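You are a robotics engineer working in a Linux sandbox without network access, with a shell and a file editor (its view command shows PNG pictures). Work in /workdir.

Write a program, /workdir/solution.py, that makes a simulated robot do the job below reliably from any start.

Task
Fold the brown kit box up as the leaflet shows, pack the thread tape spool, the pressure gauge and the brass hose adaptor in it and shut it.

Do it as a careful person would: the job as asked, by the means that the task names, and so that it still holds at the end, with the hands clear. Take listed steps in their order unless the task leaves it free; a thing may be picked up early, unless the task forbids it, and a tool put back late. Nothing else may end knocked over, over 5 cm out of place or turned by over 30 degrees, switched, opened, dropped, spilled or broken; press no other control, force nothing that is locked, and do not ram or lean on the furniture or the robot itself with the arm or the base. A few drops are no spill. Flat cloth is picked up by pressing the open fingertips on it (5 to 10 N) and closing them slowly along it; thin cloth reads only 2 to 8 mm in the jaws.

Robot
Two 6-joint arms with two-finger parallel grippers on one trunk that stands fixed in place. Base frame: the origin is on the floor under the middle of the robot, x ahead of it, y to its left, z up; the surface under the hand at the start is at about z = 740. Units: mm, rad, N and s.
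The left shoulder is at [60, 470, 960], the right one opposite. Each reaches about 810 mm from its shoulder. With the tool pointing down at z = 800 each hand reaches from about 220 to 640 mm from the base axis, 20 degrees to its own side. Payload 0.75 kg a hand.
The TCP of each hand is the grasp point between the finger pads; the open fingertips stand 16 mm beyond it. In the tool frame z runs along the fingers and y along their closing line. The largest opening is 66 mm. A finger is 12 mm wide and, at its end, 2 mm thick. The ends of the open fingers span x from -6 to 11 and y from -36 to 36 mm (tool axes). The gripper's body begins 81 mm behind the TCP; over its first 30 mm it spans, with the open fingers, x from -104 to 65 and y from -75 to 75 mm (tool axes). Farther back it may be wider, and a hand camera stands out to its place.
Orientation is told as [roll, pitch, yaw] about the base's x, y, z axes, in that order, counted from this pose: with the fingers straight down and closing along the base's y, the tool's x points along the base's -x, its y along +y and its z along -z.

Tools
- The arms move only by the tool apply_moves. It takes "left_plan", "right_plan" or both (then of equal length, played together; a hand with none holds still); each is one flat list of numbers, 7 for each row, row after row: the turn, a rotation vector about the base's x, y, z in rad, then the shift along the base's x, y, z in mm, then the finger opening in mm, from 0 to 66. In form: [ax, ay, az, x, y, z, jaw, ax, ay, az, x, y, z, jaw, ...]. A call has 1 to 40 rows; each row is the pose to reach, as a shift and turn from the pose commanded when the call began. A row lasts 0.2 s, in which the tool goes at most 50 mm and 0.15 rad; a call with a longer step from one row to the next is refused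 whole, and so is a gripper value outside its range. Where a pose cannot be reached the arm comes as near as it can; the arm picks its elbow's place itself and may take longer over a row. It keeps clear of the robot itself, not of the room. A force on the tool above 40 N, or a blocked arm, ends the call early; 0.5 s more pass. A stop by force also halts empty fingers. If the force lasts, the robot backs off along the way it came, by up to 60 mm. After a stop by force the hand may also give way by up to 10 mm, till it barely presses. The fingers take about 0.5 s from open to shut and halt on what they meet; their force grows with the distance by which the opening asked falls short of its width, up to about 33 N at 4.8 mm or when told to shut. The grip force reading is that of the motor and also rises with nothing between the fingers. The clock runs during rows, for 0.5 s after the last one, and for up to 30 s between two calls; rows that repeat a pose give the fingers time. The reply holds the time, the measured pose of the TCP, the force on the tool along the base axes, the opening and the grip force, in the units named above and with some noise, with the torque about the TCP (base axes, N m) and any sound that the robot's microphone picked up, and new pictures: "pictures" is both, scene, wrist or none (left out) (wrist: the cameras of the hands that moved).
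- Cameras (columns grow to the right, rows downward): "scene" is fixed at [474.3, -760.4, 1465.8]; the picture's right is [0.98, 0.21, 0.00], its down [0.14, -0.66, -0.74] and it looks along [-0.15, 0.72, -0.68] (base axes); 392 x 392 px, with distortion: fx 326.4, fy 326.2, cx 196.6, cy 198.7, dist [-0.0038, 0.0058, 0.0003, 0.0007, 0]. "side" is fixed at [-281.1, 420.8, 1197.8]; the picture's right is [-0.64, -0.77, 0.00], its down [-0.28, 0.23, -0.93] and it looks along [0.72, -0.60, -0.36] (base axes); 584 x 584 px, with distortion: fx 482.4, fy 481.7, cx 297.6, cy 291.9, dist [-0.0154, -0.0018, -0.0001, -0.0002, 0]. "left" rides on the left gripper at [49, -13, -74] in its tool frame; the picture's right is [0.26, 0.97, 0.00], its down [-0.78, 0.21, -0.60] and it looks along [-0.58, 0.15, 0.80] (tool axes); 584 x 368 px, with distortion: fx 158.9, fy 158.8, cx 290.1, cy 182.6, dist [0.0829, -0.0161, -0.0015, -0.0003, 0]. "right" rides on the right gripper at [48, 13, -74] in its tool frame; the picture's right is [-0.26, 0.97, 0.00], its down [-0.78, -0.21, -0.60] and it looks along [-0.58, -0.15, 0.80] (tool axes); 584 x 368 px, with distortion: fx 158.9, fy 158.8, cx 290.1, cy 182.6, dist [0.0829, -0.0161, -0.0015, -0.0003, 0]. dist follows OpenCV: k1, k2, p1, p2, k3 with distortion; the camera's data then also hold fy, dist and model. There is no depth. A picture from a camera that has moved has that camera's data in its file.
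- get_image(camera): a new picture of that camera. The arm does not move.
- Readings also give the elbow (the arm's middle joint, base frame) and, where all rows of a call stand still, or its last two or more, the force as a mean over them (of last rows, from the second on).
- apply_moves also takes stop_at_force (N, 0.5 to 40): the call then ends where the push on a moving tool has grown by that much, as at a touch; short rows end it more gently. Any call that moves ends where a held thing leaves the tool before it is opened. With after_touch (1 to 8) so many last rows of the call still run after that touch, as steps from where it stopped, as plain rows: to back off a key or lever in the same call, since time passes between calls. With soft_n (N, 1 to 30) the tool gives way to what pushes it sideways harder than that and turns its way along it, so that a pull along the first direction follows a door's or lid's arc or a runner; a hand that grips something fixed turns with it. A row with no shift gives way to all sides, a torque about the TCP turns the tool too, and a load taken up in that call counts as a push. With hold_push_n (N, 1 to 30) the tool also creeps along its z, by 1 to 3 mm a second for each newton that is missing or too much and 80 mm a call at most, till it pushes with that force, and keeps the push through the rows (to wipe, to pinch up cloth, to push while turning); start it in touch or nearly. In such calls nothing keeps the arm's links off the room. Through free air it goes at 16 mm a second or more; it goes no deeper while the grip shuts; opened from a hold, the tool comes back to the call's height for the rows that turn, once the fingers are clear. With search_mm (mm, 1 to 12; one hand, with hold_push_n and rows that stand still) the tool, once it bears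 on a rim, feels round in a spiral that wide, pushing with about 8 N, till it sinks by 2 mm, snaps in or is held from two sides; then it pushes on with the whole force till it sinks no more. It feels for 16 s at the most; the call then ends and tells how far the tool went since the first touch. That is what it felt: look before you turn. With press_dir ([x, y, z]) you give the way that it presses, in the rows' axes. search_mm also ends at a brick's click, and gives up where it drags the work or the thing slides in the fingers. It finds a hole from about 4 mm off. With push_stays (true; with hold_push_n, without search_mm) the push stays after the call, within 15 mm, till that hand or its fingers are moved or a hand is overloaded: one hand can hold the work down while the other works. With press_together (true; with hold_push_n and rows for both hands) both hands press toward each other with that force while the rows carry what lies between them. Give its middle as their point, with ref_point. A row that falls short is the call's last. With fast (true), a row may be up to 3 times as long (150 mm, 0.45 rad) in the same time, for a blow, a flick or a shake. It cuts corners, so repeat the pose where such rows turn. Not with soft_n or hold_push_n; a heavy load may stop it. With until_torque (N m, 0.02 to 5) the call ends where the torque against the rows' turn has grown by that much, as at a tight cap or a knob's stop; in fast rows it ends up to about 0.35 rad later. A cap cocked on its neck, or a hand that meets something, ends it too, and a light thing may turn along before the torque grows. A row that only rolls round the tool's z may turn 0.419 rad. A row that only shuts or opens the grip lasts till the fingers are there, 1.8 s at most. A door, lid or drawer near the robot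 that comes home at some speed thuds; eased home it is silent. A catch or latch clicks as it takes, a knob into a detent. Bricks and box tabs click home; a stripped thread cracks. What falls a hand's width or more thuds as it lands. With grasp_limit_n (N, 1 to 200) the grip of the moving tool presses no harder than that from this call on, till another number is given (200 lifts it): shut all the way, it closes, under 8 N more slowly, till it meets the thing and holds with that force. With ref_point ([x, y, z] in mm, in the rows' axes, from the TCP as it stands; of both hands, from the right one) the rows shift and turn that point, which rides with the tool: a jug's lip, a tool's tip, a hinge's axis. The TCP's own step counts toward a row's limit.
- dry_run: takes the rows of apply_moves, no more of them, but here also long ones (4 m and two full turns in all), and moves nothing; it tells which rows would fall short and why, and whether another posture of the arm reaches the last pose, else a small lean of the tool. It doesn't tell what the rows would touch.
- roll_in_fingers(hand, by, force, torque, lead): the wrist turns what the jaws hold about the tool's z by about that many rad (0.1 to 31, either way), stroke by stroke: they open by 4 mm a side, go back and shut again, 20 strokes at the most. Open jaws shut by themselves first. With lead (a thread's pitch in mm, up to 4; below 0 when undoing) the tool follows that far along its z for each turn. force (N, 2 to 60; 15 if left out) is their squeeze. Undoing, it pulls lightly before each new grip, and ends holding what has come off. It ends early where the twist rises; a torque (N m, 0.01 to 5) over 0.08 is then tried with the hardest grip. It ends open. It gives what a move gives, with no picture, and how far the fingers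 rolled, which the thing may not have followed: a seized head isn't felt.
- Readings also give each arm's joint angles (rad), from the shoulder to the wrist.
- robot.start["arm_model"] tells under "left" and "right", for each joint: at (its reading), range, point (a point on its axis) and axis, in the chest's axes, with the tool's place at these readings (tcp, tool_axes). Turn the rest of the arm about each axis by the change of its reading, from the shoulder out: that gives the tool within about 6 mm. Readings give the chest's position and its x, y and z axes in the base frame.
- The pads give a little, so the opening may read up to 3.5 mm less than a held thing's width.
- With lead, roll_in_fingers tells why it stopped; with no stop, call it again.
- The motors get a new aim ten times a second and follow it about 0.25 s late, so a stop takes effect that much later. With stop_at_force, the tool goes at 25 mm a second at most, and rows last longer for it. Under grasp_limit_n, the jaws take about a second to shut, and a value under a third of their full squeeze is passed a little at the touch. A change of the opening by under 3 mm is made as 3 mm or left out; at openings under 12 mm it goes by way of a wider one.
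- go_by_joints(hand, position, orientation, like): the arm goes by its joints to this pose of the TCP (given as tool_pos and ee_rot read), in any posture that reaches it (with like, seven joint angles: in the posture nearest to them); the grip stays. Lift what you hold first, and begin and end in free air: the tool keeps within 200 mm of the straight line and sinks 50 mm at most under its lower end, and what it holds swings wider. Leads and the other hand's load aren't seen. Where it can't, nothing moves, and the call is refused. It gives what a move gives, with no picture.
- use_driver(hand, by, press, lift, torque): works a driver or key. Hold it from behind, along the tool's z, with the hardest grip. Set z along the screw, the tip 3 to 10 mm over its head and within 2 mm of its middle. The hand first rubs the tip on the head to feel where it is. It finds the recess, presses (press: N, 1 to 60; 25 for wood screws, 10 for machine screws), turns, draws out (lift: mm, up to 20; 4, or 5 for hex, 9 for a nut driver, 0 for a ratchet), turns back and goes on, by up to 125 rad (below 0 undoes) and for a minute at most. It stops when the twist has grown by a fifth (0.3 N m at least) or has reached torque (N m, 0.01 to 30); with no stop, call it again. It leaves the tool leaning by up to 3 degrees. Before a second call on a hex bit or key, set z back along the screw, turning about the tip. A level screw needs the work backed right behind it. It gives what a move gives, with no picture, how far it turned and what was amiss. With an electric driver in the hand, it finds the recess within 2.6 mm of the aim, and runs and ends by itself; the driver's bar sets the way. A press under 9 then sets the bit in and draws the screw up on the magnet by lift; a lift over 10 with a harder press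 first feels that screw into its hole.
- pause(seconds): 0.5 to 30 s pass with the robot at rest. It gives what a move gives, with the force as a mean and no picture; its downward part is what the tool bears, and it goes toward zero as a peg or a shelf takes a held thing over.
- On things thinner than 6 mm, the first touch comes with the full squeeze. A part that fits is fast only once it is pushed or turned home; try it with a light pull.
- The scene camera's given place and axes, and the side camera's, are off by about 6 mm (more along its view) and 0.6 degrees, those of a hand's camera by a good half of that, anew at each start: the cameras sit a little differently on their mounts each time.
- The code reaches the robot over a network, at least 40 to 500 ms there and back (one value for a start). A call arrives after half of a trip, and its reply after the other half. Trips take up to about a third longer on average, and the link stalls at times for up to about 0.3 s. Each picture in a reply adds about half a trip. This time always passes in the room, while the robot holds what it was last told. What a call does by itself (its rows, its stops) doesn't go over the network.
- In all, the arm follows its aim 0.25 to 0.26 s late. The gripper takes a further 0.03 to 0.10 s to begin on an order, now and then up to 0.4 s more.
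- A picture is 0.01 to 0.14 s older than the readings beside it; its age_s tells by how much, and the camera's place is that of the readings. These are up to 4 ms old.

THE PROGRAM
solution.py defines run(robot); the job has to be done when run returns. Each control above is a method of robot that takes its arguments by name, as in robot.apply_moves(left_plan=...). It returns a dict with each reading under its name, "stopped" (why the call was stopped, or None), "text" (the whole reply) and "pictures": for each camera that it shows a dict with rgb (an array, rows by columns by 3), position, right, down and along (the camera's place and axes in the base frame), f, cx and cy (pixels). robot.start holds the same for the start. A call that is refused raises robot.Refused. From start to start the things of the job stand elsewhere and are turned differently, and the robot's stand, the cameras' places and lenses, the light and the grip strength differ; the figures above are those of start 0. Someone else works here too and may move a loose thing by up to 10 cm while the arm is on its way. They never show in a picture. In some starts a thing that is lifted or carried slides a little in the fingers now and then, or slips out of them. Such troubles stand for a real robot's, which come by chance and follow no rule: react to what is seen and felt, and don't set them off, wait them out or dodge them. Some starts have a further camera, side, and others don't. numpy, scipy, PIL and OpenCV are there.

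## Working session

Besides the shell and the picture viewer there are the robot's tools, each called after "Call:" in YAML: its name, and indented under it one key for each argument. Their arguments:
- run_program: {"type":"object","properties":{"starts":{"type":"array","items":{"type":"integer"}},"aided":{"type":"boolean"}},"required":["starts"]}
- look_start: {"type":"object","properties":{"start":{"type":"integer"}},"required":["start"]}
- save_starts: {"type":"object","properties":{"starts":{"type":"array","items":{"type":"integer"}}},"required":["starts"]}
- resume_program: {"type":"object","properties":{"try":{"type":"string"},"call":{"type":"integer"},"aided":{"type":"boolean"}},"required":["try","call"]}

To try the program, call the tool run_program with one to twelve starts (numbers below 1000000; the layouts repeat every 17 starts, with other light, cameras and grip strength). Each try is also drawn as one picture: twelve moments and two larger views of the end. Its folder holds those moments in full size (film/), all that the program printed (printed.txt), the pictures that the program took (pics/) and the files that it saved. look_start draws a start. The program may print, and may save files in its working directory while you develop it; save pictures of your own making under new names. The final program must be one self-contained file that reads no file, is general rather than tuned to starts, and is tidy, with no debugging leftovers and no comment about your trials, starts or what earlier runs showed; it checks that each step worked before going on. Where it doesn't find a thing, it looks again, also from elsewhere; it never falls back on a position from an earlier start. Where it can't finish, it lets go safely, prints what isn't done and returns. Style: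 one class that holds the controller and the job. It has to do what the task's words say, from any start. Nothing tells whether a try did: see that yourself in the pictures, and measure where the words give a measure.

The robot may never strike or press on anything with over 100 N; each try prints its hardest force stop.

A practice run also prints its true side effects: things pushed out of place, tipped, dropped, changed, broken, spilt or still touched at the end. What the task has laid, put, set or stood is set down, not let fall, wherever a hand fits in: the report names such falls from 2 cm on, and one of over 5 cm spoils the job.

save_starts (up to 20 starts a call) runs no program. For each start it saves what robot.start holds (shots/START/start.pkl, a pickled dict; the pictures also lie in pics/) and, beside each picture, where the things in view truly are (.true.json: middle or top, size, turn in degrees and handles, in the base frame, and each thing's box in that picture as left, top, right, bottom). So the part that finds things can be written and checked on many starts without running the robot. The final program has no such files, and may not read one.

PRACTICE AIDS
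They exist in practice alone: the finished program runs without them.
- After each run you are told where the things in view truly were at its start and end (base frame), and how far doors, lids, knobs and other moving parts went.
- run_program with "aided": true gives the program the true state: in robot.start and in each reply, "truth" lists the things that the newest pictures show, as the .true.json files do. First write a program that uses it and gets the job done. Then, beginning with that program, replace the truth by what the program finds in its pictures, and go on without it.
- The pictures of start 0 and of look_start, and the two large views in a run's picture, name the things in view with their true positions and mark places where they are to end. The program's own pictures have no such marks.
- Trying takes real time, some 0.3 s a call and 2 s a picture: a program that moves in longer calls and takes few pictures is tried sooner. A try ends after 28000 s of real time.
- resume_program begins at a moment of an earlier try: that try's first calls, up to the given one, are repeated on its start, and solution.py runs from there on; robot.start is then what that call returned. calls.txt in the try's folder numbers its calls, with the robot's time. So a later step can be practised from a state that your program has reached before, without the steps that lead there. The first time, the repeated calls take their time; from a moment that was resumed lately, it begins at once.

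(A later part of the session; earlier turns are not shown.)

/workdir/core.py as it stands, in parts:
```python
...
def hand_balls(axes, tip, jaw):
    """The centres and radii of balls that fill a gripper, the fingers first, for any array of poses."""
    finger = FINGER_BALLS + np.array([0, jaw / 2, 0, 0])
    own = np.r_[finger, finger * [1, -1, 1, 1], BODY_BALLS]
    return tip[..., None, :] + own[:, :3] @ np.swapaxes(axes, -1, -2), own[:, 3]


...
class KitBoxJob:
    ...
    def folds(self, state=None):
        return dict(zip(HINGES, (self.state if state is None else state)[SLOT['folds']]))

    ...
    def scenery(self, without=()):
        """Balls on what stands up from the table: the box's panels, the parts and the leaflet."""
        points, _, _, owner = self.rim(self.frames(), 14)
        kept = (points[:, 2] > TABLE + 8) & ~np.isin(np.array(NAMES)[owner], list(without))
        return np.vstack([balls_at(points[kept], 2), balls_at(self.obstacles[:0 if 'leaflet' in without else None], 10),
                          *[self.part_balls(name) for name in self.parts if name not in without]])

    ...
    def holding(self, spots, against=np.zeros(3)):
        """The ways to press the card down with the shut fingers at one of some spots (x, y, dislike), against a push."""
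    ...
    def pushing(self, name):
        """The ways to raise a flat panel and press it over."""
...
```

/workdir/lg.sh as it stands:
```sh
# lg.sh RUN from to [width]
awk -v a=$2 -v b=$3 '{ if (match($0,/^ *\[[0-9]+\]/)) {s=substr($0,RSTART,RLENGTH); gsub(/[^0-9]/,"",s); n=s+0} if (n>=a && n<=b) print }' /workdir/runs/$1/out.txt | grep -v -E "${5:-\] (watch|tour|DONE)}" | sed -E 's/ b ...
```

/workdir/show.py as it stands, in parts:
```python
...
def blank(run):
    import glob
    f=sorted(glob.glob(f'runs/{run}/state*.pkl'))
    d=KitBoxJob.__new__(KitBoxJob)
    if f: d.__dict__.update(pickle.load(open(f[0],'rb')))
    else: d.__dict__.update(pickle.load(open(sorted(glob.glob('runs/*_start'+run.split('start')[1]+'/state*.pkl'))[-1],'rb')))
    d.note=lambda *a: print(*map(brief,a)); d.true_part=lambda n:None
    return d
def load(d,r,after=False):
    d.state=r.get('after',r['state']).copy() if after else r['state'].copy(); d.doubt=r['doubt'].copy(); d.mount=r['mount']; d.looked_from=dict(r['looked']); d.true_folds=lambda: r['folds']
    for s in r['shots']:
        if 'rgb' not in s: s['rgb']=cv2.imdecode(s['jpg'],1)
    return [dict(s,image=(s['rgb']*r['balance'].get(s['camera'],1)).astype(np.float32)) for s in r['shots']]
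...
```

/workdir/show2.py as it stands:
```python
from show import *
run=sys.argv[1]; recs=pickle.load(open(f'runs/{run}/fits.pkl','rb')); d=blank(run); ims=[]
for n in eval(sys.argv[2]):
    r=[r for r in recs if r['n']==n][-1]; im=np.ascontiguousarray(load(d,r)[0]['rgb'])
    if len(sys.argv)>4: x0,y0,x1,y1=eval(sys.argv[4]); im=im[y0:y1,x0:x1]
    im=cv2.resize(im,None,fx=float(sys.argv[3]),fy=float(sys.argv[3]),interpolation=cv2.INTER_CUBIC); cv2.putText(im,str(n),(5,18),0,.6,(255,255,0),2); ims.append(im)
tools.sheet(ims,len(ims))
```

```bash
cd /workdir && cat part_plan.py
```

```text
    # ---- keeping clear --------------------------------------------------------------------

    def balls(self, hand, axes, tip, jaw):
        """The centres and radii of balls that fill hand and forearm, for any array of poses."""
        centres, radii = hand_balls(axes, tip, jaw)
        elbow, wrist = (p[..., None, :] for p in self.arm_pose(hand, self.joints_for(hand, axes, tip))[2:])
        return np.concatenate([centres, wrist + (elbow - wrist) * np.array([[.2], [.4], [.65]])], -2), np.r_[radii, 42, 42, 36]

    def body(self, hand):
        """The balls of a hand where it now is, as rows of x, y, z, radius."""
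        centres, radii = self.balls(hand, *self.pose(hand), self.jaw[hand])
        return np.c_[centres, radii]

    def swept(self, hand, ways, index):
        """The balls of a hand at all poses of one way of a track."""
        centres, radii = self.balls(hand, ways.axes[index], ways.tips[index], ways.jaw)
        return np.c_[centres.reshape(-1, 3), np.tile(radii, len(centres))]

    def strained(self, hand, ways, index):
        """The balls of a hand where it is commanded to be while it pushes: the soft joints have to lead."""
        q = self.joints_for(hand, ways.axes[index, 0], ways.tips[index, 0])
        return self.balls(hand, *self.pose(hand, q + ways.push @ self.jacobian(hand, q)[..., :3, :] / STIFF), ways.jaw)

    def part_balls(self, name):
        radius, height = PARTS[name][:2]
        points = ring(radius - 9, height - 10, 8)
        if name == 'gauge':
            points = np.r_[points, ring(STEM - 9, height - 10, 1 if np.isfinite(self.parts[name][2]) else 12)]
        return balls_at(placed(points, np.nan_to_num(self.parts[name])), 10)

    def scenery(self, without=()):
        """Balls on what stands up from the table: the box's panels, the parts and the leaflet."""
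        points, _, _, owner = self.rim(self.frames(), 14)
        kept = (points[:, 2] > TABLE + 8) & ~np.isin(np.array(NAMES)[owner], list(without))
        return np.vstack([balls_at(points[kept], 2), balls_at(self.obstacles[:0 if 'leaflet' in without else None], 10),
                          *[self.part_balls(name) for name in self.parts if name not in without]])

    @staticmethod
    def gap(centres, radii, others):
        if not len(others):
            return np.full(centres.shape[:-2], 1e3)
        centres = (centres - others[0, :3]).astype(np.float32)
        spots = (others[:, :3] - others[0, :3]).astype(np.float32)
        square = (centres ** 2).sum(-1)[..., None] + (spots ** 2).sum(1) - 2 * centres @ spots.T
        return ((np.sqrt(np.maximum(square, 0)) - others[:, 3].astype(np.float32)).min(-1) - radii).min(-1)

    @staticmethod
    def for_fingers(ways, scenery):
        """A track in which the ways are disliked that bring a finger near the scenery."""
        x, y, z = np.moveaxis((scenery[:, :3] - ways.tips[..., None, :]) @ ways.axes, -1, 0)
        y, up = abs(y) - ways.jaw / 2, np.clip(-z, 0, 100)
        gap = (np.max([y - 2 - .42 * up, -y - 3, x - 5 - .2 * up, -x - 5 - .36 * up, z], 0) - scenery[:, 3]).min((1, 2), initial=1e3)
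        return ways._replace(dislike=np.where(gap < -3, np.inf, ways.dislike + (np.maximum(12 - gap, 0) / 7) ** 2))

    def room(self, centres, radii, arms, scenery, touching=False):
        """The least gap to the table, the robot's plate, another arm and the scenery, which the fingers may be touching."""
        palm = 2 * len(FINGER_BALLS)
        first = palm if touching else 0
        plate = np.hypot(np.maximum(centres[..., 0] - PLATE[0], 0), np.maximum(centres[..., 2] - PLATE[1], 0)) - radii
        return np.min([(centres[..., palm:, 2] - radii[palm:]).min(-1) - TABLE, plate.min(-1),
                       self.gap(centres, radii, arms) - self.arm_gap,
                       self.gap(centres[..., first:, :], radii[first:], scenery) + 6 * touching], 0)

    def effort(self, hand, ways):
        """What each way of a track costs the arm's joints; infinite where it can't be followed."""
        q = self.joints_for(hand, ways.axes, ways.tips)
        margin = np.minimum(q - Q_LOW - [0, 0, .48, 0, 0, 0], Q_HIGH - q).min(-2) / [1, .35, .8, 1, .9, 1.3]
        wrist = ways.tips - ways.axes[..., 2] * 218
        able = ((margin.min(-1) > .13) & (abs(np.diff(q, axis=-2, prepend=q[..., :1, :])).max((-1, -2)) < 1.5)
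                & ((wrist[..., 0] > PLATE[0] + 40) | (wrist[..., 2] > PLATE[1] + 40)).all(-1))
        cost = (np.maximum(.5 - margin, 0) ** 2).sum(-1) * 20 + .15 * abs(q[..., 0, :] - self.aim[hand]).max(-1)
        return np.where(able, cost + ways.dislike, np.inf)

    def choose(self, hand, ways, scenery, arms=(), limit=np.inf):
        """The cost and the index of the best way of a track; None for the index if none costs less than the limit."""
        off_table = ((ways.tips[..., 2] < TABLE + 8) & (self.inside_table(ways.tips) < 20)).any(1) & ways.push.any()
        effort = np.where(off_table, np.inf, self.effort(hand, ways))
        order, best = effort.argsort()[:600], (limit, None)
        for some in np.array_split(order, len(order) // 20 + 1):
            if effort[some[0]] >= best[0]:
                break
            centres, radii = self.balls(hand, ways.axes[some], ways.tips[some], ways.jaw)
            near = np.concatenate([centres[:, :centres.shape[1] - ways.alone], self.strained(hand, ways, some)[0][:, None]], 1)
            room = np.minimum(self.room(centres, radii, (), scenery, ways.touching).min(1),
                              self.gap(near, radii, arms).min(1) - self.arm_gap)
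            cost = np.where(room < 3, np.inf, effort[some] + (np.maximum(25 - room, 0) / 15) ** 2)
            if cost.min() < best[0]:
                best = cost.min(), int(some[cost.argmin()])
        return best

    def choose_hand(self, ways, scenery, hands=HANDS, limit=np.inf):
        """The cost, the hand and the index of the best way of a track for either hand."""
        best = limit, None, None
        for hand in hands:
            cost, index = self.choose(hand, ways, scenery, (), best[0])
            if index is not None:
                best = cost, hand, index
        return best

    def plan_team(self, work, helper, hands=HANDS, limit=np.inf):
        """The cost, the working hand and the ways (its own, the other hand's) to do two tracks side by side."""
        scenery, best = self.scenery([*PARTS, *work.takes]), (limit, None, None, None)
        if helper is None:
            return (*self.choose_hand(work, scenery, hands, limit), None)
        for hand in hands:
            team = ((hand, work), (OTHER[hand], helper))
            least = [self.choose(*member, scenery, (), best[0])[0] for member in team]
            for first, tries in ((0, 4), (1, 2)):
                leader, ways = team[first]
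                for _ in range(tries):
                    cost, index = self.choose(leader, ways, scenery, (), best[0])
                    if cost + least[1 - first] >= best[0]:
                        break
                    arms = np.r_[self.swept(leader, in_company(ways), index), np.c_[self.strained(leader, ways, index)]]
                    extra, other = self.choose(*team[1 - first], scenery, arms, best[0] - cost)
                    if other is not None:
                        best = (cost + extra, hand, *((index, other) if first == 0 else (other, index)))
                    ways = ways._replace(dislike=np.where(np.arange(len(ways.dislike)) == index, np.inf, ways.dislike))
        return best

    def footprint(self, places):
        """Points on the outlines of the box's panels when it stands at some places."""
        axes, origin = self.box()
        return placed((self.rim(self.frames(), 22)[0] - origin) @ axes + HALF * Z, places)

    def awkward(self, places):
        """What it costs to have the box at some places, given the table's edges, the robot and the leaflet."""
        points = self.footprint(places)
        base = self.inside_table(placed(np.c_[PANELS['base'][3], np.zeros(4)], places)).min(1)
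        overhang = np.maximum(-self.inside_table(points), 0).max(1)
        under = np.maximum(np.where(points[..., 2] > TABLE + 10, PLATE[0] + 25, PLATE[0] - 50) - points[..., 0], 0).max(1)
        gap = self.gap(points, 0, balls_at(self.obstacles[self.obstacles[:, 2] < TABLE + 30], 0))
        return (overhang / 50) ** 2 + (under / 30) ** 2 + (np.maximum(20 - base, 0) / 12) ** 2 + (np.maximum(45 - gap, 0) / 12) ** 2

    def bother(self, name):
        """What it costs to have a part in the way."""
        return 0 if name in self.packed else 30 if name in self.stuck else 1

    def in_the_way(self, zone):
        """The parts on the table that touch some balls."""
        return [name for name in self.parts
                if name not in self.packed and self.gap(self.part_balls(name)[:, :3], 10, zone) < 0]

    def zone(self, team, places=()):
        """Balls on the room that some hands (hand, track, index) need, and the box at some places."""
        return np.vstack([balls_at(self.footprint(np.reshape(places, (-1, 3))), 22),
                          *[self.swept(*member) + [0, 0, 0, 14] for member in team if member[2] is not None]])

    def holding(self, spots, against=np.zeros(3)):
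        """The ways to press the card down with the shut fingers at one of some spots (x, y, dislike), against a push."""
        usable = STANCES[:, 2] % 60 == 0
        pairs = grid(range(len(spots)), np.flatnonzero(usable)).astype(int)
        spots = np.array(spots, float)[pairs[:, 0]]
        tips = placed(spots * [1, 1, 0], self.place())[:, None] + np.array([[3], [62]]) * Z
        dislike = spots[:, 2] + (STANCES[pairs[:, 1], 1] / 60) ** 2
        ways = track(self.box()[0] @ STANCE_AXES[pairs[:, 1]], tips, 0, dislike)._replace(push=-BRACE * against - 18 * Z)
        return self.for_fingers(ways, self.scenery([*PARTS, 'leaflet']) + [0, 0, 0, 3])

    def handles(self):
        """The ways to take hold of the box: by a side that stands, else by pressing on the flat card."""
        options = [(end, y, lean, flip) for end in '+-' if 70 < self.folds()['side' + end] < 110
                   for y in (-25, -5, 20) for lean in range(-45, 46, 15) for flip in (1, -1)]
        if not options:
            return self.holding([(0, 20, 0), (0, -35, .2), (0, 175, 1)])
        frames, axes, tips = self.frames(), [], []
        for end, y, lean, flip in options:
            sign, (panel, origin) = int(end + '1'), frames['side' + end][:2]
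            axes.append(panel @ about(2, np.radians(lean)) @ np.c_[Y * flip * -sign, Z * flip, -sign * X])
            tips.append(origin + panel @ [sign * 117.5, y, 0] + np.array([[0], [50]]) * Z)
        ways = track(np.array(axes), tips, 34, np.array([(lean / 70) ** 2 for _, _, lean, _ in options]))
        return self.for_fingers(ways, self.scenery(('side+', 'side-')))

    def grasps(self, name, place, yaws, leans=(0,)):
        """The ways to have a part that stands at a place between the jaws: down at it, and above it."""
        radius, height = PARTS[name][:2]
        yaw, lean = grid(yaws, np.radians(leans)).T
        axes = about(2, place[2] + yaw - np.pi / 2) @ about(1, lean) @ DOWN
        boxed = self.in_box(place)
        tips = (np.r_[place[:2], TABLE + height / 2 + 2 * HALF * boxed]
                + axes[:, :, 2] * ((height / 2 - 4 - 5 * abs(np.sin(lean))) / np.cos(lean))[:, None])
        return track(axes, tips[:, None] + np.array([[0], [70]]) * Z, min(66, 2 * radius + 26 - 18 * boxed), (lean / .5) ** 2)

    def in_box(self, place):
        return bool((abs(((np.r_[place[:2], 0] - self.box()[1]) @ self.box()[0])[:2]) < (80, 62)).all())

    def plan_shift(self, handles, start, goal, limit=np.inf):
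        """The cost, the hand, the track and its index for taking the box from place to place by one of its handles."""
        steps = [carried(handles, self.place(), place) for place in np.linspace(start, goal, 3)]
        ways = handles._replace(axes=np.concatenate([s.axes for s in steps], 1), tips=np.concatenate([s.tips for s in steps], 1))
        cost, hand, index = self.choose_hand(ways, balls_at(self.obstacles, 10), HANDS, limit)
        return cost, hand, ways, index

    def box_map(self, handles):
        """A grid of places for the box, what it costs to get to and to be at each, and the place before it on the way."""
        start = self.place()
        ticks = [s + 31 * np.arange(min(0, (low - s) // 31), max(0, (high - s) // 31) + 1)
                 for s, low, high in zip(start, (335, -240), (585, 320))]
        ticks.append(start[2] + np.arange(24 if handles.jaw else 1) * np.pi / 12)
        places, shape = grid(*ticks), [len(t) for t in ticks]
        awkward, points = self.awkward(places), self.footprint(places)
        few = self.some_ways(handles, 40)
        grip = np.min([self.effort(hand, carried(few, start, places)).min(1) for hand in HANDS], 0)
        crowd = sum(self.bother(name) * (self.gap(points, 22, balls_at(np.r_[place[:2], TABLE], PARTS[name][0])) < 0)
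                    for name, place in self.parts.items())
        toll = 1 + 2 * awkward + np.minimum(grip, 50) / 4 + crowd
        cells, links = grid(*map(range, shape)).astype(int), []
        for step in grid(*[(-1, 0, 1)] * 3).astype(int):
            near = np.flatnonzero(((cells + step >= 0) & (cells + step < shape))[:, :2].all(1))
            far = np.ravel_multi_index((cells[near] + step).T, shape, 'wrap')
            links.append((np.linalg.norm(step * [.1, .1, .15]) * (toll[near] + toll[far]) / 2, near, far))
        lengths, near, far = np.concatenate(links, 1)
        graph = coo_matrix((lengths, (near.astype(int), far.astype(int))), shape=(len(places),) * 2)
        way, before = dijkstra(graph, indices=abs(places - start).sum(1).argmin(), return_predecessors=True)
        return places, way + (way > 0) + awkward, before

    @staticmethod
    def some_ways(ways, count, usable=True):
        """A sample of the ways of a track, at their first pose only."""
        order = np.random.default_rng(0).permutation(np.flatnonzero(np.isfinite(ways.dislike) & usable))[:count]
        return track(ways.axes[order, :1], ways.tips[order, :1], ways.jaw, ways.dislike[order])

    def team_costs(self, work, helper, hands, places):
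        """A quick guess at what two tracks side by side cost with the box at each of many places."""
        def clash(others):
            centres, radii = hand_balls(others.axes[:, 0], others.tips[:, 0], others.jaw)
            gaps = np.array([self.gap(centres[:, 9:], radii[9:], np.c_[c[:, 9:].reshape(-1, 3), np.tile(radii[9:], len(c))])
                             for c in hand_balls(*in_company(work)[:3])[0]])
            return np.where(gaps < self.arm_gap + 3, np.inf, (np.maximum(40 - gaps, 0) / 25) ** 2)

        if helper is not None:
            helper = self.some_ways(helper, 1500)
            helper = self.some_ways(helper, 300, np.isfinite(clash(helper)).mean(0) > .2)
            clashes = clash(helper)
        costs = np.full(len(places), np.inf)
        for hand in hands:
            own = self.effort(hand, carried(work, self.place(), places))
            able = own.min(1) < 12
            if helper is not None and able.any():
                other = self.effort(OTHER[hand], carried(helper, self.place(), places[able]))
                own[able] += np.array([(other + row).min(1, initial=np.inf) for row in clashes]).T * .8
            costs[able] = np.minimum(costs[able], own[able].min(1))
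        return costs

    def legs(self, handles, path):
        """Split a path of places into straight moves that one hand each can make: (start, goal, hand, track, index)."""
        out = []
        while len(path) > 1:
            for i in range(len(path) - 1, 0, -1):
                if self.awkward(np.linspace(path[0], path[i], 9)).max() < self.awkward(path[:i + 1]).max() + .5:
                    _, *mover = self.plan_shift(handles, path[0], path[i], 7 if i > 1 else np.inf)
                    if mover[0]:
                        break
            else:
                return []
            out.append((path[0], path[i], *mover))
            path = path[i:]
        return out

    def better_place(self, work, helper, hands, limit):
        """Where the box should go for a step, if that and the way there cost less than a limit.

        Gives the cost, the places to move it to one after the other, and the room that all this needs.
        """
        start, handles = self.place(), self.handles()
        places, cost, before = self.box_map(handles)
        bound = np.full(len(places), np.inf)
        near = (cost < min(limit, 40)) & (before >= 0)
        if near.any():
            bound[near] = cost[near] + self.team_costs(work, helper, hands, places[near])
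        best = limit, [], None
        for count, i in enumerate(bound.argsort()):
            if bound[i] >= best[0] or count > (25 if best[1] else 250):
                break
            there = [ways and carried(ways, start, places[i]) for ways in (work, helper)]
            self.state[SLOT['box']] = places[i]
            total, hand, *indices = self.plan_team(*there, hands, best[0] - cost[i])
            self.state[SLOT['box']] = start
            if hand:
                path = [i]
                while before[path[0]] >= 0:
                    path.insert(0, before[path[0]])
                legs = self.legs(handles, np.c_[places[path, :2], np.unwrap(places[path, 2])])
                if legs:
                    zone = self.zone([*zip((hand, OTHER[hand]), there, indices), *[leg[2:] for leg in legs]],
                                     [np.linspace(*leg[:2], 12) for leg in legs])
                    total += cost[i] + .5 * (len(legs) - 1) + .7 * sum(map(self.bother, self.in_the_way(zone)))
                    if total < best[0]:
                        best = total, [leg[1] for leg in legs], zone
        self.note('place', start, best[:2], count)
        return best

    def joint_line(self, hand, a, b):
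        """Rows on the straight line between two postures."""
        tools, tcps = self.arm_pose(hand, np.linspace(a, b, 9))[:2]
        swings = np.linalg.norm(turn_of(tools[1:] @ np.swapaxes(tools[:-1], 1, 2)), axis=1)
        count = 8 * max(np.linalg.norm(np.diff(tcps, axis=0), axis=1).max() / 36, swings.max() / .125)
        return np.linspace(a, b, int(count) + 2)[1:]

    def route(self, hand, axes, tip, jaw):
        """Rows that lead through free air to a pose, over and around what is in the way; None if there are none."""
        arms, scenery = self.body(OTHER[hand]), self.scenery()

        def room(q):
            tools, tips = self.pose(hand, q)
            return np.minimum(self.room(*self.balls(hand, tools, tips, jaw), arms, scenery), tips[:, 2] - TABLE - 10), tips

        ends = [self.pose(hand, self.aim[hand]), (axes, tip)]
        shifts = [Z * 40, Z * 90, Z * 160, *(about(2, np.arange(6) * np.pi / 3) @ [90, 0, 70])]
        poses = ends + [self.parking(hand)] + [(a, p + s) for a, p in ends for s in shifts + [a[:, 2] * -60]]
        stops = np.array([self.joints_for(hand, *pose) for pose in poses])
        able = ((stops > Q_LOW) & (stops < Q_HIGH)).all(1)
        if not able[1]:
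            return None
        able[0] = True
        stops = stops[able]
        at_ends, places = room(stops[:2])
        cost, lines = np.linalg.norm(stops - stops[:, None], axis=2) * 5 + 1, {}
        while True:
            before, legs, node = dijkstra(cost, indices=0, return_predecessors=True)[1], [], 1
            while node > 0:
                legs.insert(0, (before[node], node))
                node = before[node]
            if node < 0:
                return None
            if all(leg in lines for leg in legs):
                return np.concatenate([lines[leg] for leg in legs])
            for leg in set(legs) - set(lines):
                lines[leg] = self.joint_line(hand, *stops[list(leg)])
                gaps, tips = room(lines[leg])
                wanted = np.minimum(22, (at_ends - 2 + .25 * np.linalg.norm(tips[:, None] - places, axis=2)).min(1))
                short = (wanted - gaps).clip(0).max()
                blocked = (gaps < np.minimum(wanted, 6) - 4).any()
                cost[leg] = np.inf if blocked else len(lines[leg]) + 1 + short ** 2 / 4

    def travel(self, hand, axes, tip, jaw, **how):
        rows = self.route(hand, axes, tip, max(jaw, self.jaw[hand]))
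        if rows is None:
            raise RuntimeError(f'no free way for the {hand} hand')
        self.play({hand: [(q, jaw, np.zeros(3)) for q in rows]}, **how)

    @staticmethod
    def parking(hand):
        side = 1 if hand == 'left' else -1
        return leaning(-45 * side, 10, -45 * side), np.array([320.0, 350 * side, TABLE + 210])

    def viewpoints(self, hand, keys, ranges, sight, known):
        """Poses from which a hand's camera sees some points, best along a line of sight and unlike known postures."""
        eye = self.mount[hand][1]
        axes = np.tile(STANCE_AXES, (len(ranges), 1, 1))
        far = np.repeat(ranges, len(STANCE_AXES))
        tips = keys.mean(0) - apply(axes, eye + unit(np.array([-.1, 0, 1])) * far[:, None])
        rays = (keys - (tips + axes @ eye)[:, None]) @ axes
        seen = (abs(rays[..., 0] / rays[..., 2] + .11) < .31) & (abs(rays[..., 1] / rays[..., 2]) < 1.2)
        dislike = 5 * (1 - seen.mean(1)) + far / 200 + 8 * (1 - axes[:, :, 2] @ sight)
        for q in known:
            dislike += 4 * np.exp(-np.linalg.norm((self.joints_for(hand, axes, tips) - q) * [2, 2, 2, 1.5, 1.5, .7], axis=1))
        return track(axes, tips[:, None], 0, np.where(tips[:, 2] > TABLE + 70, dislike, np.inf), False)
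```

```bash
cd /workdir && sh lg.sh 059_start10 17 60 200 '\] (tour|DONE)' | head -40; echo ...; sh lg.sh 059_start10 283 330 200 '\] (tour|DONE)'
```

```text
[17] part gauge (390.4 -21.6 0.8) 0.9 (392 -10 1.1)
== state 17 find the things t 48.5 cpu 5
[18] part adaptor (529.8 -35.3 0) 0.8 (536 -27 -4.5)
[19] part adaptor (527.1 -35.3 0) 0.8 (536 -27 -4.5)
[21] gripped r tip (39.8 -270.9 2.1) miss (-1.1 -0.7 -2.2) F (-6.1 -2.6 2.5) jaw 35.8 (1.9 -4.5 -0.2) {}
[21] aside adaptor right 4.9 (527.1 -35.3 0) (601.8 -299.4 745.7)
[25] put r tip (-14.1 -540.1 1.7) miss (-5.4 1 -2.6) F (-7.5 1.5 7.2) jaw 35.8 (1.9 -4.5 -0.2) {}
[27] part adaptor (596.9 -299.6 0) 0.8 (608 -294 1.3)
== state 27 get at the adaptor t 72.1 cpu 6
[28] part spool (605.6 70.7 0) 0.9 (608 70 -0.9)
[29] part spool (604.2 74.2 0) 0.9 (608 70 -0.9)
[31] gripped l tip (157.7 -209.7 6.8) miss (1.4 -2.4 1) F (-1.3 1.4 2.5) jaw 51.5 (1.9 -4.5 -0.2) {}
[31] aside spool left 9 (604.2 74.2 0) (401.5 640.1 747.2)
[36] put l tip (224 392.7 6.6) miss (3.8 1 0.7) F (-2.9 -1 7.9) jaw 51.5 (26.9 -13.5 0.8) {}
[38] part spool (406.6 643.6 0) 0.9 (411 644 0.2)
== state 38 get at the spool t 101.5 cpu 6
== state 38 get at the gauge t 101.5 cpu 6
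[38] team 2.1 left [6 3163]
[39] watch 88.5 45 (2.2 -1.7 0)
[41] search 0.1 1.8 (-24.9 6.2 -0)
While trying to fold the side+: the box has moved.
[49] watch 133.5 7 (-0.2 0 0)
[50] part adaptor (610.7 -296.9 0) 0.9 (608 -294 1.3)
[51] part spool (413.1 620.2 0) 0.3 (411 644 0.2)
[52] part spool (401.1 593.6 0) 0.6 (411 644 0.2)
[53] part gauge (390.2 -22.2 nan) 0.9 (392 -10 1.1)
[54] watch 90.5 28.5 (-1.1 -1 0)
[56] search 1.8 1.8 (1.6 -1.6 0)
[56] measure side+ 0 32 7.5 -0
[56] inspected side+ l tip (34.3 6.8 205.3) miss (-2 0.3 -0.9) F (-1.3 1.8 1.1) jaw 0 (2.3 -5.9 -0.2) {}
[56] team 2 left [8 3167]
[57] watch 102 1.5 (0.1 0.4 -0)
[60] watch 42 1 (0.7 0.7 0)
...
[283] watch 98.3 16.4 (-4.3 6.5 -0)
[283] measure front 90 50.5 32.3 89.5
[283] inspected front l tip (-5.5 -19.9 225.5) miss (2.4 0.4 -0.3) F (1.5 10.1 -2.7) jaw 0 (-0.9 -3.5 -0.1) {}
== state 283 lock the front wall t 737.8 cpu 66
[283] team inf None [None None]
[283] place (372.1 49.5 0.7) [7 [(558.1 -105.5 1)]] 26
[284] part gauge (623.8 -192.6 0.6) 0.8 (633 -184 0.6)
[285] part gauge (622.7 -192.2 nan) 0.8 (633 -184 0.6)
[287] gripped r tip (40.4 -345.7 4.2) miss (1.7 0.7 -0.1) F (3.3 -0.8 2.6) jaw 41.2 (-0.9 -3.5 -0.1) {}
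[287] aside gauge right 11.1 (622.7 -192.2 0.6) (681.6 -339.3 745.7)
[291] put r tip (-9.5 -498.1 3.5) miss (2.8 -1.2 -0.8) F (-3.7 2.8 3.9) jaw 41.2 (-0.9 -3.5 -0.1) {}
[293] part gauge (682.1 -341.6 0.4) 0.8 (693 -333 0.3)
[293] shift right (372.1 49.5 0.7) (558.1 -105.5 1)
[295] watch 170.3 12 (-0.6 0.7 -0)
[298] watch 214.1 14.3 (-1 2.4 -0)
[298] team 4.4 left [11 1769]
[299] watch 71 6.5 (-0.2 -0.2 0)
[302] watch 37 9.7 (2.2 3.2 0)
[305] at edge l tip (-1.5 266.1 -0.8) miss (3.3 -1.8 -2.3) F (2.3 19.3 3.7) jaw 31.8 (-0.9 -2 -0.1) {}
[307] lifted l tip (7.1 242 30.9) miss (12 -12.8 3.3) F (1.1 0.5 -3.7) jaw 30 (-0.9 -2 -0.1) {flap:[10.7 0]}
[308] measure flap 0 16.4 16.4 10.7
[308] rest l tip (1.2 305.8 45.2) miss (2.1 -0.5 -1.1) F (-2.3 -8.1 -3.3) jaw 30 (0 -6.6 0) {flap:[10.7 0.2]}
[311] at edge l tip (-4.8 268.5 -0.2) miss (0.1 0.6 -1.7) F (0.6 22.4 2.8) jaw 32.5 (0 -6.6 0) {flap:[7.2 0.2]}
[313] lifted l tip (-0.5 246.8 31.9) miss (4.4 -8 4.3) F (0 6.2 -2.9) jaw 30.2 (0 -6.6 0) {flap:[64.4 0.2]}
[314] measure flap 24 6.7 6.7 31.1
[314] rest l tip (-3.9 302.4 45.6) miss (0.9 -0.5 -1) F (-3.2 -8.1 -3.8) jaw 30 (0 -6.6 0) {flap:[31.1 22.2]}
[317] pressed l tip (-2.7 226 34.7) miss (2.2 -3.4 2.8) F (2.1 13.3 0.8) jaw 30.5 (0 -6.6 0) {flap:[94.8 57]}
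[317] angle 89.9
[318] angle 102.3
[319] angle 107.6
[320] dwelt l tip (-2.7 216.5 32.8) miss (2.1 -2.9 1.4) F (2.4 12.1 1.8) jaw 30.2 (0 -6.6 0) {flap:[110.5 57]}
[325] watch 0 295 (0 0 0)
[327] search -0 0.3 (-90.2 147.8 -0.2)
While trying to fold the flap: the box is not to be seen.
```

```bash
cd /workdir && sed -n 470,600p part_job.py
```

```text
                         (None, outside + way * 28 + 45 * Z)], 10, pictures='wrist')
        self.loosen(3, .02)
        return held

    def heel(self, name, angle):
        """The turn by which the hand leans back as it presses a panel over."""
        return turn(self.frames()[name][3] * -np.radians(np.clip((angle - 85) * .35, 0, 24)))

    def push_stops(self, name, edge, axes, end, first, last, crease, pry):
        """With the pad under a panel's raised edge, swing the panel from one angle to another."""
        angles = np.linspace(first, last, int((last - first) / 11) + 2)
        aside, stops = self.steer(*self.spot(name, edge, {name: 0})[:2]), []
        for angle, (point, out, face) in zip(angles, self.arc(name, edge, angles)):
            under = axes[:, 2] if axes[:, 2] @ face < 0 else -out
            tip = point - face * HALF + under * np.clip((point[2] - TABLE - 4) * .8, 0, 13)
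            strut, heel = np.interp(angle, (20, 80), (7, 0)), self.heel(name, angle)
            push = crease * (1 + angle / 300) + np.interp(angle, (last - 14, last + 1), (0, pry))
            stops.append((heel @ axes, tip - heel @ end, None, (aside - out) * strut + face * push))
        return [stops[0][:2]] + stops

    def pushing(self, name):
        """The ways to raise a flat panel and press it over."""
        fold = OVERFOLDS[name]
        start, way, _ = self.spot(name, fold.edge, {name: 0})
        inset = np.array(fold.further) - np.array(PANELS[name][2]) * 13
        tips = [start + way * 10, start + way * 35 + 45 * Z] + [p for p, _, _ in self.arc(name, inset, (20, 90, 120, fold.most))]
        heels = np.array([self.heel(name, a) for a in (0, 0, 20, 90, 120, fold.most)])
        axes, ends, dislike = self.pad_stances(way, (7, 13))
        return track(heels @ axes[:, None], tips - apply(heels, ends[:, None]), PUSH_JAW, dislike)._replace(push=-LIFT_PUSHES[0] * way)

    def overfold(self, name):
        """Raise a flat panel by its edge and press it so far over that it springs back to where it is to stand."""
        fold = OVERFOLDS[name]
        hand, _, axes = self.hold_for(self.pushing(name), fold.spots, 22)
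        start, way, _ = self.spot(name, fold.edge, {name: 0})
        end = self.pad_end(axes, way)
        self.approach(hand, axes, start + way * 14 + Z * (self.spot(name, fold.edge)[0][2] - TABLE + 30) - end, PUSH_JAW)
        ears = [ear for ear in HINGES if PANELS[ear][0] == name]
        for push in LIFT_PUSHES:
            if self.folds()[name] > 9:
                break
            held = self.lift(hand, name, fold.edge, name, 46, end, (push, 9, fold.crease))
            self.expect(name, 17 * held, 3)
            shots = [self.shot(hand, self.reading)]
            self.fit(shots)
            self.measure(shots, name, np.arange(0, 61, 4.0), ears)
            self.probe(hand, 'rest', False)
        if self.folds()[name] <= 9:
            self.let_go(self.holder)
            return False
        self.press_over(hand, name, axes, end)
        for ear in ears:
            self.expect(ear, -30, 10)
        return self.stands(name)

    def press_over(self, hand, name, axes, end):
        """Get the pad under a raised panel, press it over until the finger's place tells that it is far enough, and leave."""
        fold, way = OVERFOLDS[name], self.spot(name, (0, 0), {name: 0})[1]
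        harder = self.count(name)
        goal, first = fold.most + 3 * harder, min(self.folds()[name], 60) * .8
        stops = self.push_stops(name, fold.further, axes, end, first, goal - 22 * (not fold.dwell), fold.crease, fold.pry * (1 + harder / 8))
        self.move(hand, [(None, stops[0][1] + way * 15)], 10)
        self.expect(name, fold.rest, 6)
        self.move(hand, stops, 7, free=False, rest=2)
        self.probe(hand, 'pressed')
        if (self.pose(hand)[1] - stops[-1][1])[2] < -10:
            raise RuntimeError(f'the {name} was not under the finger')
        (hinge, axis), pad = self.frames()[name][2:], stops[-1][0] @ axes.T @ end
        for _ in range(4):
            if fold.dwell:
                self.wait(1.5)
            reach = self.pose(hand)[1] + pad - hinge
            missing = goal - np.degrees(np.arctan2(reach[2], reach @ way))
            self.note('angle', goal - missing)
            if missing < 3:
                break
            swing = turn(axis * np.radians(min(missing, 14)) * (not fold.pry))
            self.move(hand, [(None, hinge + swing @ (self.pose(hand, self.aim[hand])[1] + pad - hinge) - pad, None,
                              swing @ self.load[hand] + .3 * fold.pry * unit(self.load[hand]))], 4, free=False, rest=2)
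        if fold.dwell:
            self.wait(fold.dwell)
        self.probe(hand, 'dwelt')
        stops, back = [], np.linspace(fold.most - 20, fold.most * .45, 4)
        for angle, (point, _, face) in zip(back, self.arc(name, np.array(fold.further) - np.array(PANELS[name][2]) * 13, back)):
            heel = self.heel(name, angle)
            stops.append((heel @ axes, point - face * 6 - heel @ end, None, np.zeros(3)))
        self.move(hand, stops + [(None, stops[-1][1] + 40 * Z)], 12)

    def ear_poses(self, name, angles):
        """How the tool may pinch an ear from above as that turns through some angles: axes, fingertips, dislike."""
        side, sign = PANELS[name][0], int(name[-1] + '1')
        options = [(lean, flip) for lean in (-16, -8, 0, 8, 16) for flip in (1, -1)]
        grasps = np.array([about(2, np.radians(lean)) @ np.c_[Y * flip * -sign, Z * flip, -sign * X] for lean, flip in options])
        folds = [{name: a, side: 88} for a in angles]
        return (np.array([self.frames(f)[name][0] for f in folds]) @ grasps[:, None],
                np.array([self.spot(name, (sign * 118.5, PANELS[name][2][1] * 101.3), f)[0] for f in folds]),
                np.array([(lean / 20) ** 2 for lean, _ in options]))

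    def turning(self, name):
        axes, tips, dislike = self.ear_poses(name, np.r_[self.folds()[name], np.linspace(self.folds()[name], 148, 6)])
        return track(axes, tips + np.eye(7)[0, :, None] * Z * 45, 20, dislike)

    def fold_ear(self, name):
        """Pinch an ear and turn it about its crease, far enough that it stays across the box."""
        hand, index, axes = self.hold_for(self.turning(name), EAR_SPOTS, 12)
        self.approach(hand, axes, self.ear_poses(name, [self.folds()[name]])[1][0] + 45 * Z, 40)
        axes, tips, _ = self.ear_poses(name, np.linspace(self.folds()[name], 148, 15))
        self.move(hand, [(axes[index, 0], tips[0])], 12)
        self.move(hand, [(None, None, 12), (None, None, 0), (), ()] + list(zip(axes[index], tips)), 10, free=False, rest=2)
        self.probe(hand, 'turned')
        self.wait(5)
        axes, tips, _ = self.ear_poses(name, [130, 110, 95, 86])
        self.expect(name, 87, 6)
        self.move(hand, list(zip(axes[index], tips)) + [(None, None, 30), (), (), (None, tips[-1] + 45 * Z)], 12)
        return self.stands(name)

    def tilt(self, angle):
        """The turn by which a tool comes to point further toward the lid."""
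        return turn(self.box()[0][:, 0] * np.radians(angle))

    def fold_front(self):
        """Raise the front wall, roll the inner wall over the ears and press its tabs home."""
        course = ((10, -167, 3), (10, -192, 48), (38, -186, 10), (38, -66, 88), (30, -47, 42), (20, -47, 29), (0, -56, 12))
        way = -self.box()[0][:, 1]
        axes, _, dislike = self.pad_stances(way, (0,))
        ways = track(np.array([self.tilt(lean) for lean, _, _ in course]) @ axes[:, None],
                     [self.at(0, y, z) for _, y, z in course], 36, dislike)._replace(push=-11 * way, alone=1)
        hand, _, steep = self.hold_for(ways, FRONT_SPOTS, 21, 3.5)
        axes, self.heard = self.tilt(-10) @ steep, ''
        if self.folds()['front'] < 35:
            end = self.pad_end(steep, -self.box()[0][:, 1])
```

```bash
cd /workdir && python3 - <<'E'
import pickle
recs=pickle.load(open('runs/059_start10/fits.pkl','rb'))
print([(r['n'],r['kind'],[s['camera'] for s in r['shots']]) for r in recs if 296<=r['n']<=330])
E
python3 show2.py 059_start10 "[320,325]" 1.2; cp v/a.png v/b.png; ls runs/059_start10/film
```

```text
[(298, 'fit', ['right']), (299, 'fit', ['right']), (302, 'fit', ['left']), (305, 'probe', ['left']), (307, 'probe', ['left']), (308, 'fit', ['left']), (308, 'measure', ['left']), (308, 'fit', ['left']), (311, 'probe', ['left']), (313, 'probe', ['left']), (314, 'fit', ['left']), (314, 'measure', ['left']), (314, 'fit', ['left']), (317, 'probe', ['left']), (320, 'probe', ['left']), (325, 'fit', ['left']), (327, 'fit', ['left', 'scene', 'side'])]
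00_0s.png
01_49s.png
02_125s.png
03_172s.png
04_341s.png
05_483s.png
06_619s.png
07_726s.png
08_861s.png
09_880s.png
10_904s.png
11_909s.png
```

View /workdir/v/b.png

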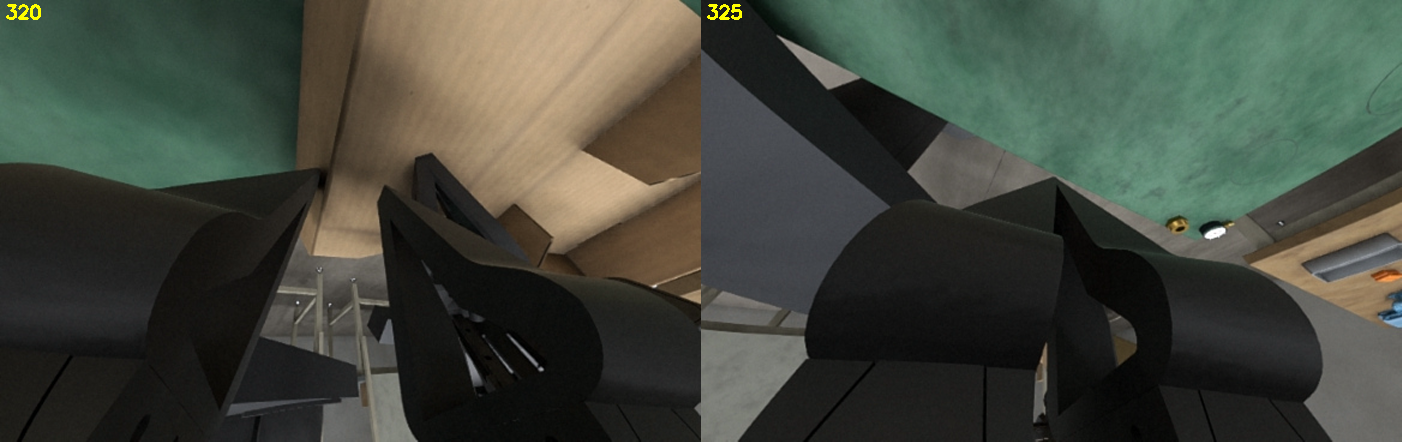

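View /workdir/runs/059_start10/film.png

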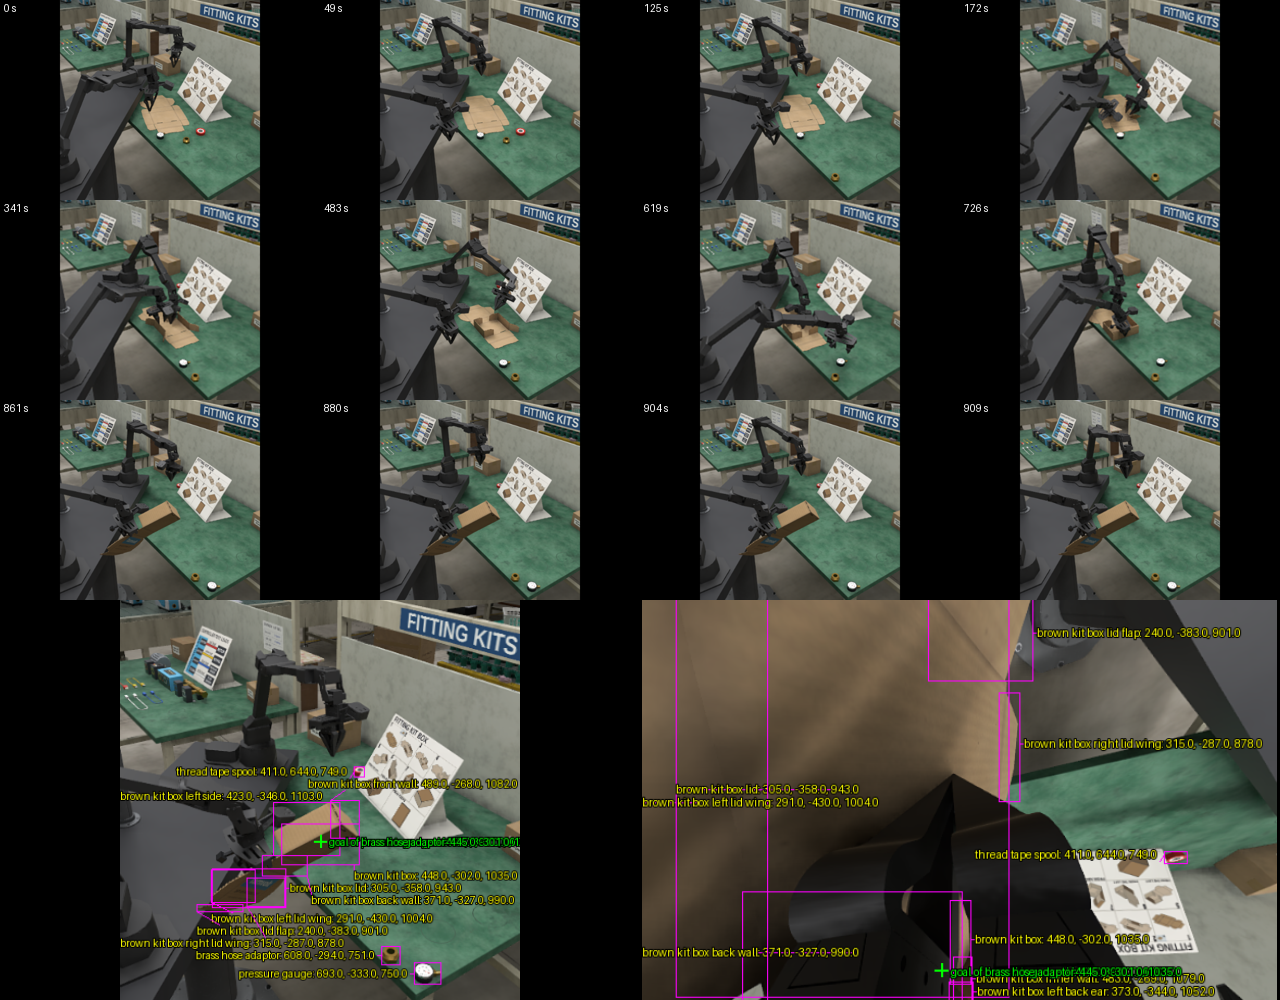

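```bash
cd /workdir && cat > t20.py <<'E'
from show import *
run='059_start10'; recs=pickle.load(open(f'runs/{run}/fits.pkl','rb')); d=blank(run)
d.__dict__.update(pickle.load(open(f'runs/{run}/state283.pkl','rb')))
r=[r for r in recs if r['n']==302][-1]; load(d,r,True)
print(d.folds(), r['folds'])
w=d.pushing('flap'); h=d.holding(OVERFOLDS['flap'].spots,w.push)
i=1769
usable = np.flatnonzero(STANCES[:, 2] % 60 == 0); print(OVERFOLDS['flap'].spots[i//len(usable)], STANCES[usable[i%len(usable)]], h.dislike[i])
sc=d.scenery([*PARTS,'leaflet'])
x, y, z = np.moveaxis((sc[:, :3] - h.tips[i][..., None, :]) @ h.axes[i], -1, 0)
y, up = abs(y), np.clip(-z, 0, 100)
gap = (np.max([y - 2 - .42 * up, -y - 3, x - 5 - .2 * up, -x - 5 - .36 * up, z], 0) - sc[:, 3])
B,t=d.box()
for k in gap[0].argsort()[:8]: print(gap[0,k].round(1), ((sc[k,:3]-t)@B).round(), x[0,k].round(), y[0,k].round(), z[0,k].round())
c,rad=hand_balls(h.axes[i,0],h.tips[i,0],0)
print(np.c_[((c-t)@B).round(),rad,[d.gap(cc[None],rr,sc).round() for cc,rr in zip(c,rad)]])
E
python3 t20.py; python3 show2.py 059_start10 "[299,317]" 1.2
```

```text
{'front': np.float64(89.28357718216307), 'top': np.float64(86.13285318038012), 'inner': np.float64(99.0), 'back': np.float64(-0.004621081424392077), 'lid': np.float64(-0.002754851513249003), 'flap': np.float64(0.0006457581050273217), 'side+': np.float64(90.09058141861341), 'front ear+': np.float64(88.01218827042374), 'back ear+': np.float64(84.82672473200013), 'wing+': np.float64(-0.001271231127675078), 'side-': np.float64(93.4780492857883), 'front ear-': np.float64(87.08052495673627), 'back ear-': np.float64(86.14731900138747), 'wing-': np.float64(0.0003958733045997106)} {'front': 89.5, 'top': 81.3, 'inner': 97.8, 'back': -0.1, 'lid': 0.1, 'flap': 0.1, 'side+': 89.7, 'front ear+':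 89.6, 'back ear+': 85.2, 'wing+': 0.2, 'side-': 91.5, 'front ear-': 89.6, 'back ear-': 85.7, 'wing-': 0.4}
(0, 170, 0.6944444444444445) [ 30.  50. 300.] 1.92570329480093
9.9 [-79.  63.  40.] -53.0 49.0 -118.0
9.9 [-79.  63.  41.] -53.0 48.0 -119.0
14.4 [-80.  63.  26.] -52.0 60.0 -109.0
14.5 [-80.  63.  25.] -52.0 61.0 -109.0
14.8 [-68.  64.  49.] -58.0 36.0 -116.0
18.6 [-78.  54.  51.] -62.0 43.0 -129.0
22.3 [-51.  65.  48.] -65.0 27.0 -104.0
26.2 [-81.  63.  11.] -52.0 72.0 -100.0
[[  -3.  168.    6.    6.   95.]
 [  -8.  164.   15.    9.   87.]
 [ -16.  159.   28.   14.   76.]
 [ -26.  152.   45.   20.   63.]
 [ -39.  143.   63.   25.   53.]
 [  -4.  168.    4.    6.   94.]
 [ -12.  162.    9.    9.   84.]
 [ -25.  153.   16.   14.   71.]
 [ -40.  143.   25.   20.   56.]
 [ -58.  132.   37.   25.   41.]
 [-102.  106.   29.   26.   21.]
 [ -82.  118.   57.   28.   26.]
 [ -60.  131.   88.   28.   47.]
 [ -40.  142.  115.   26.   75.]
 [ -90.  169.   54.   21.   84.]
 [ -79.  175.   70.   21.   91.]
 [ -47.   45.   88.   38.    6.]
 [ -70.   77.   92.   32.   11.]
 [ -98.  109.   98.   36.   35.]
 [-121.   96.  121.   38.   51.]
 [-143.   83.  142.   46.   67.]]
```

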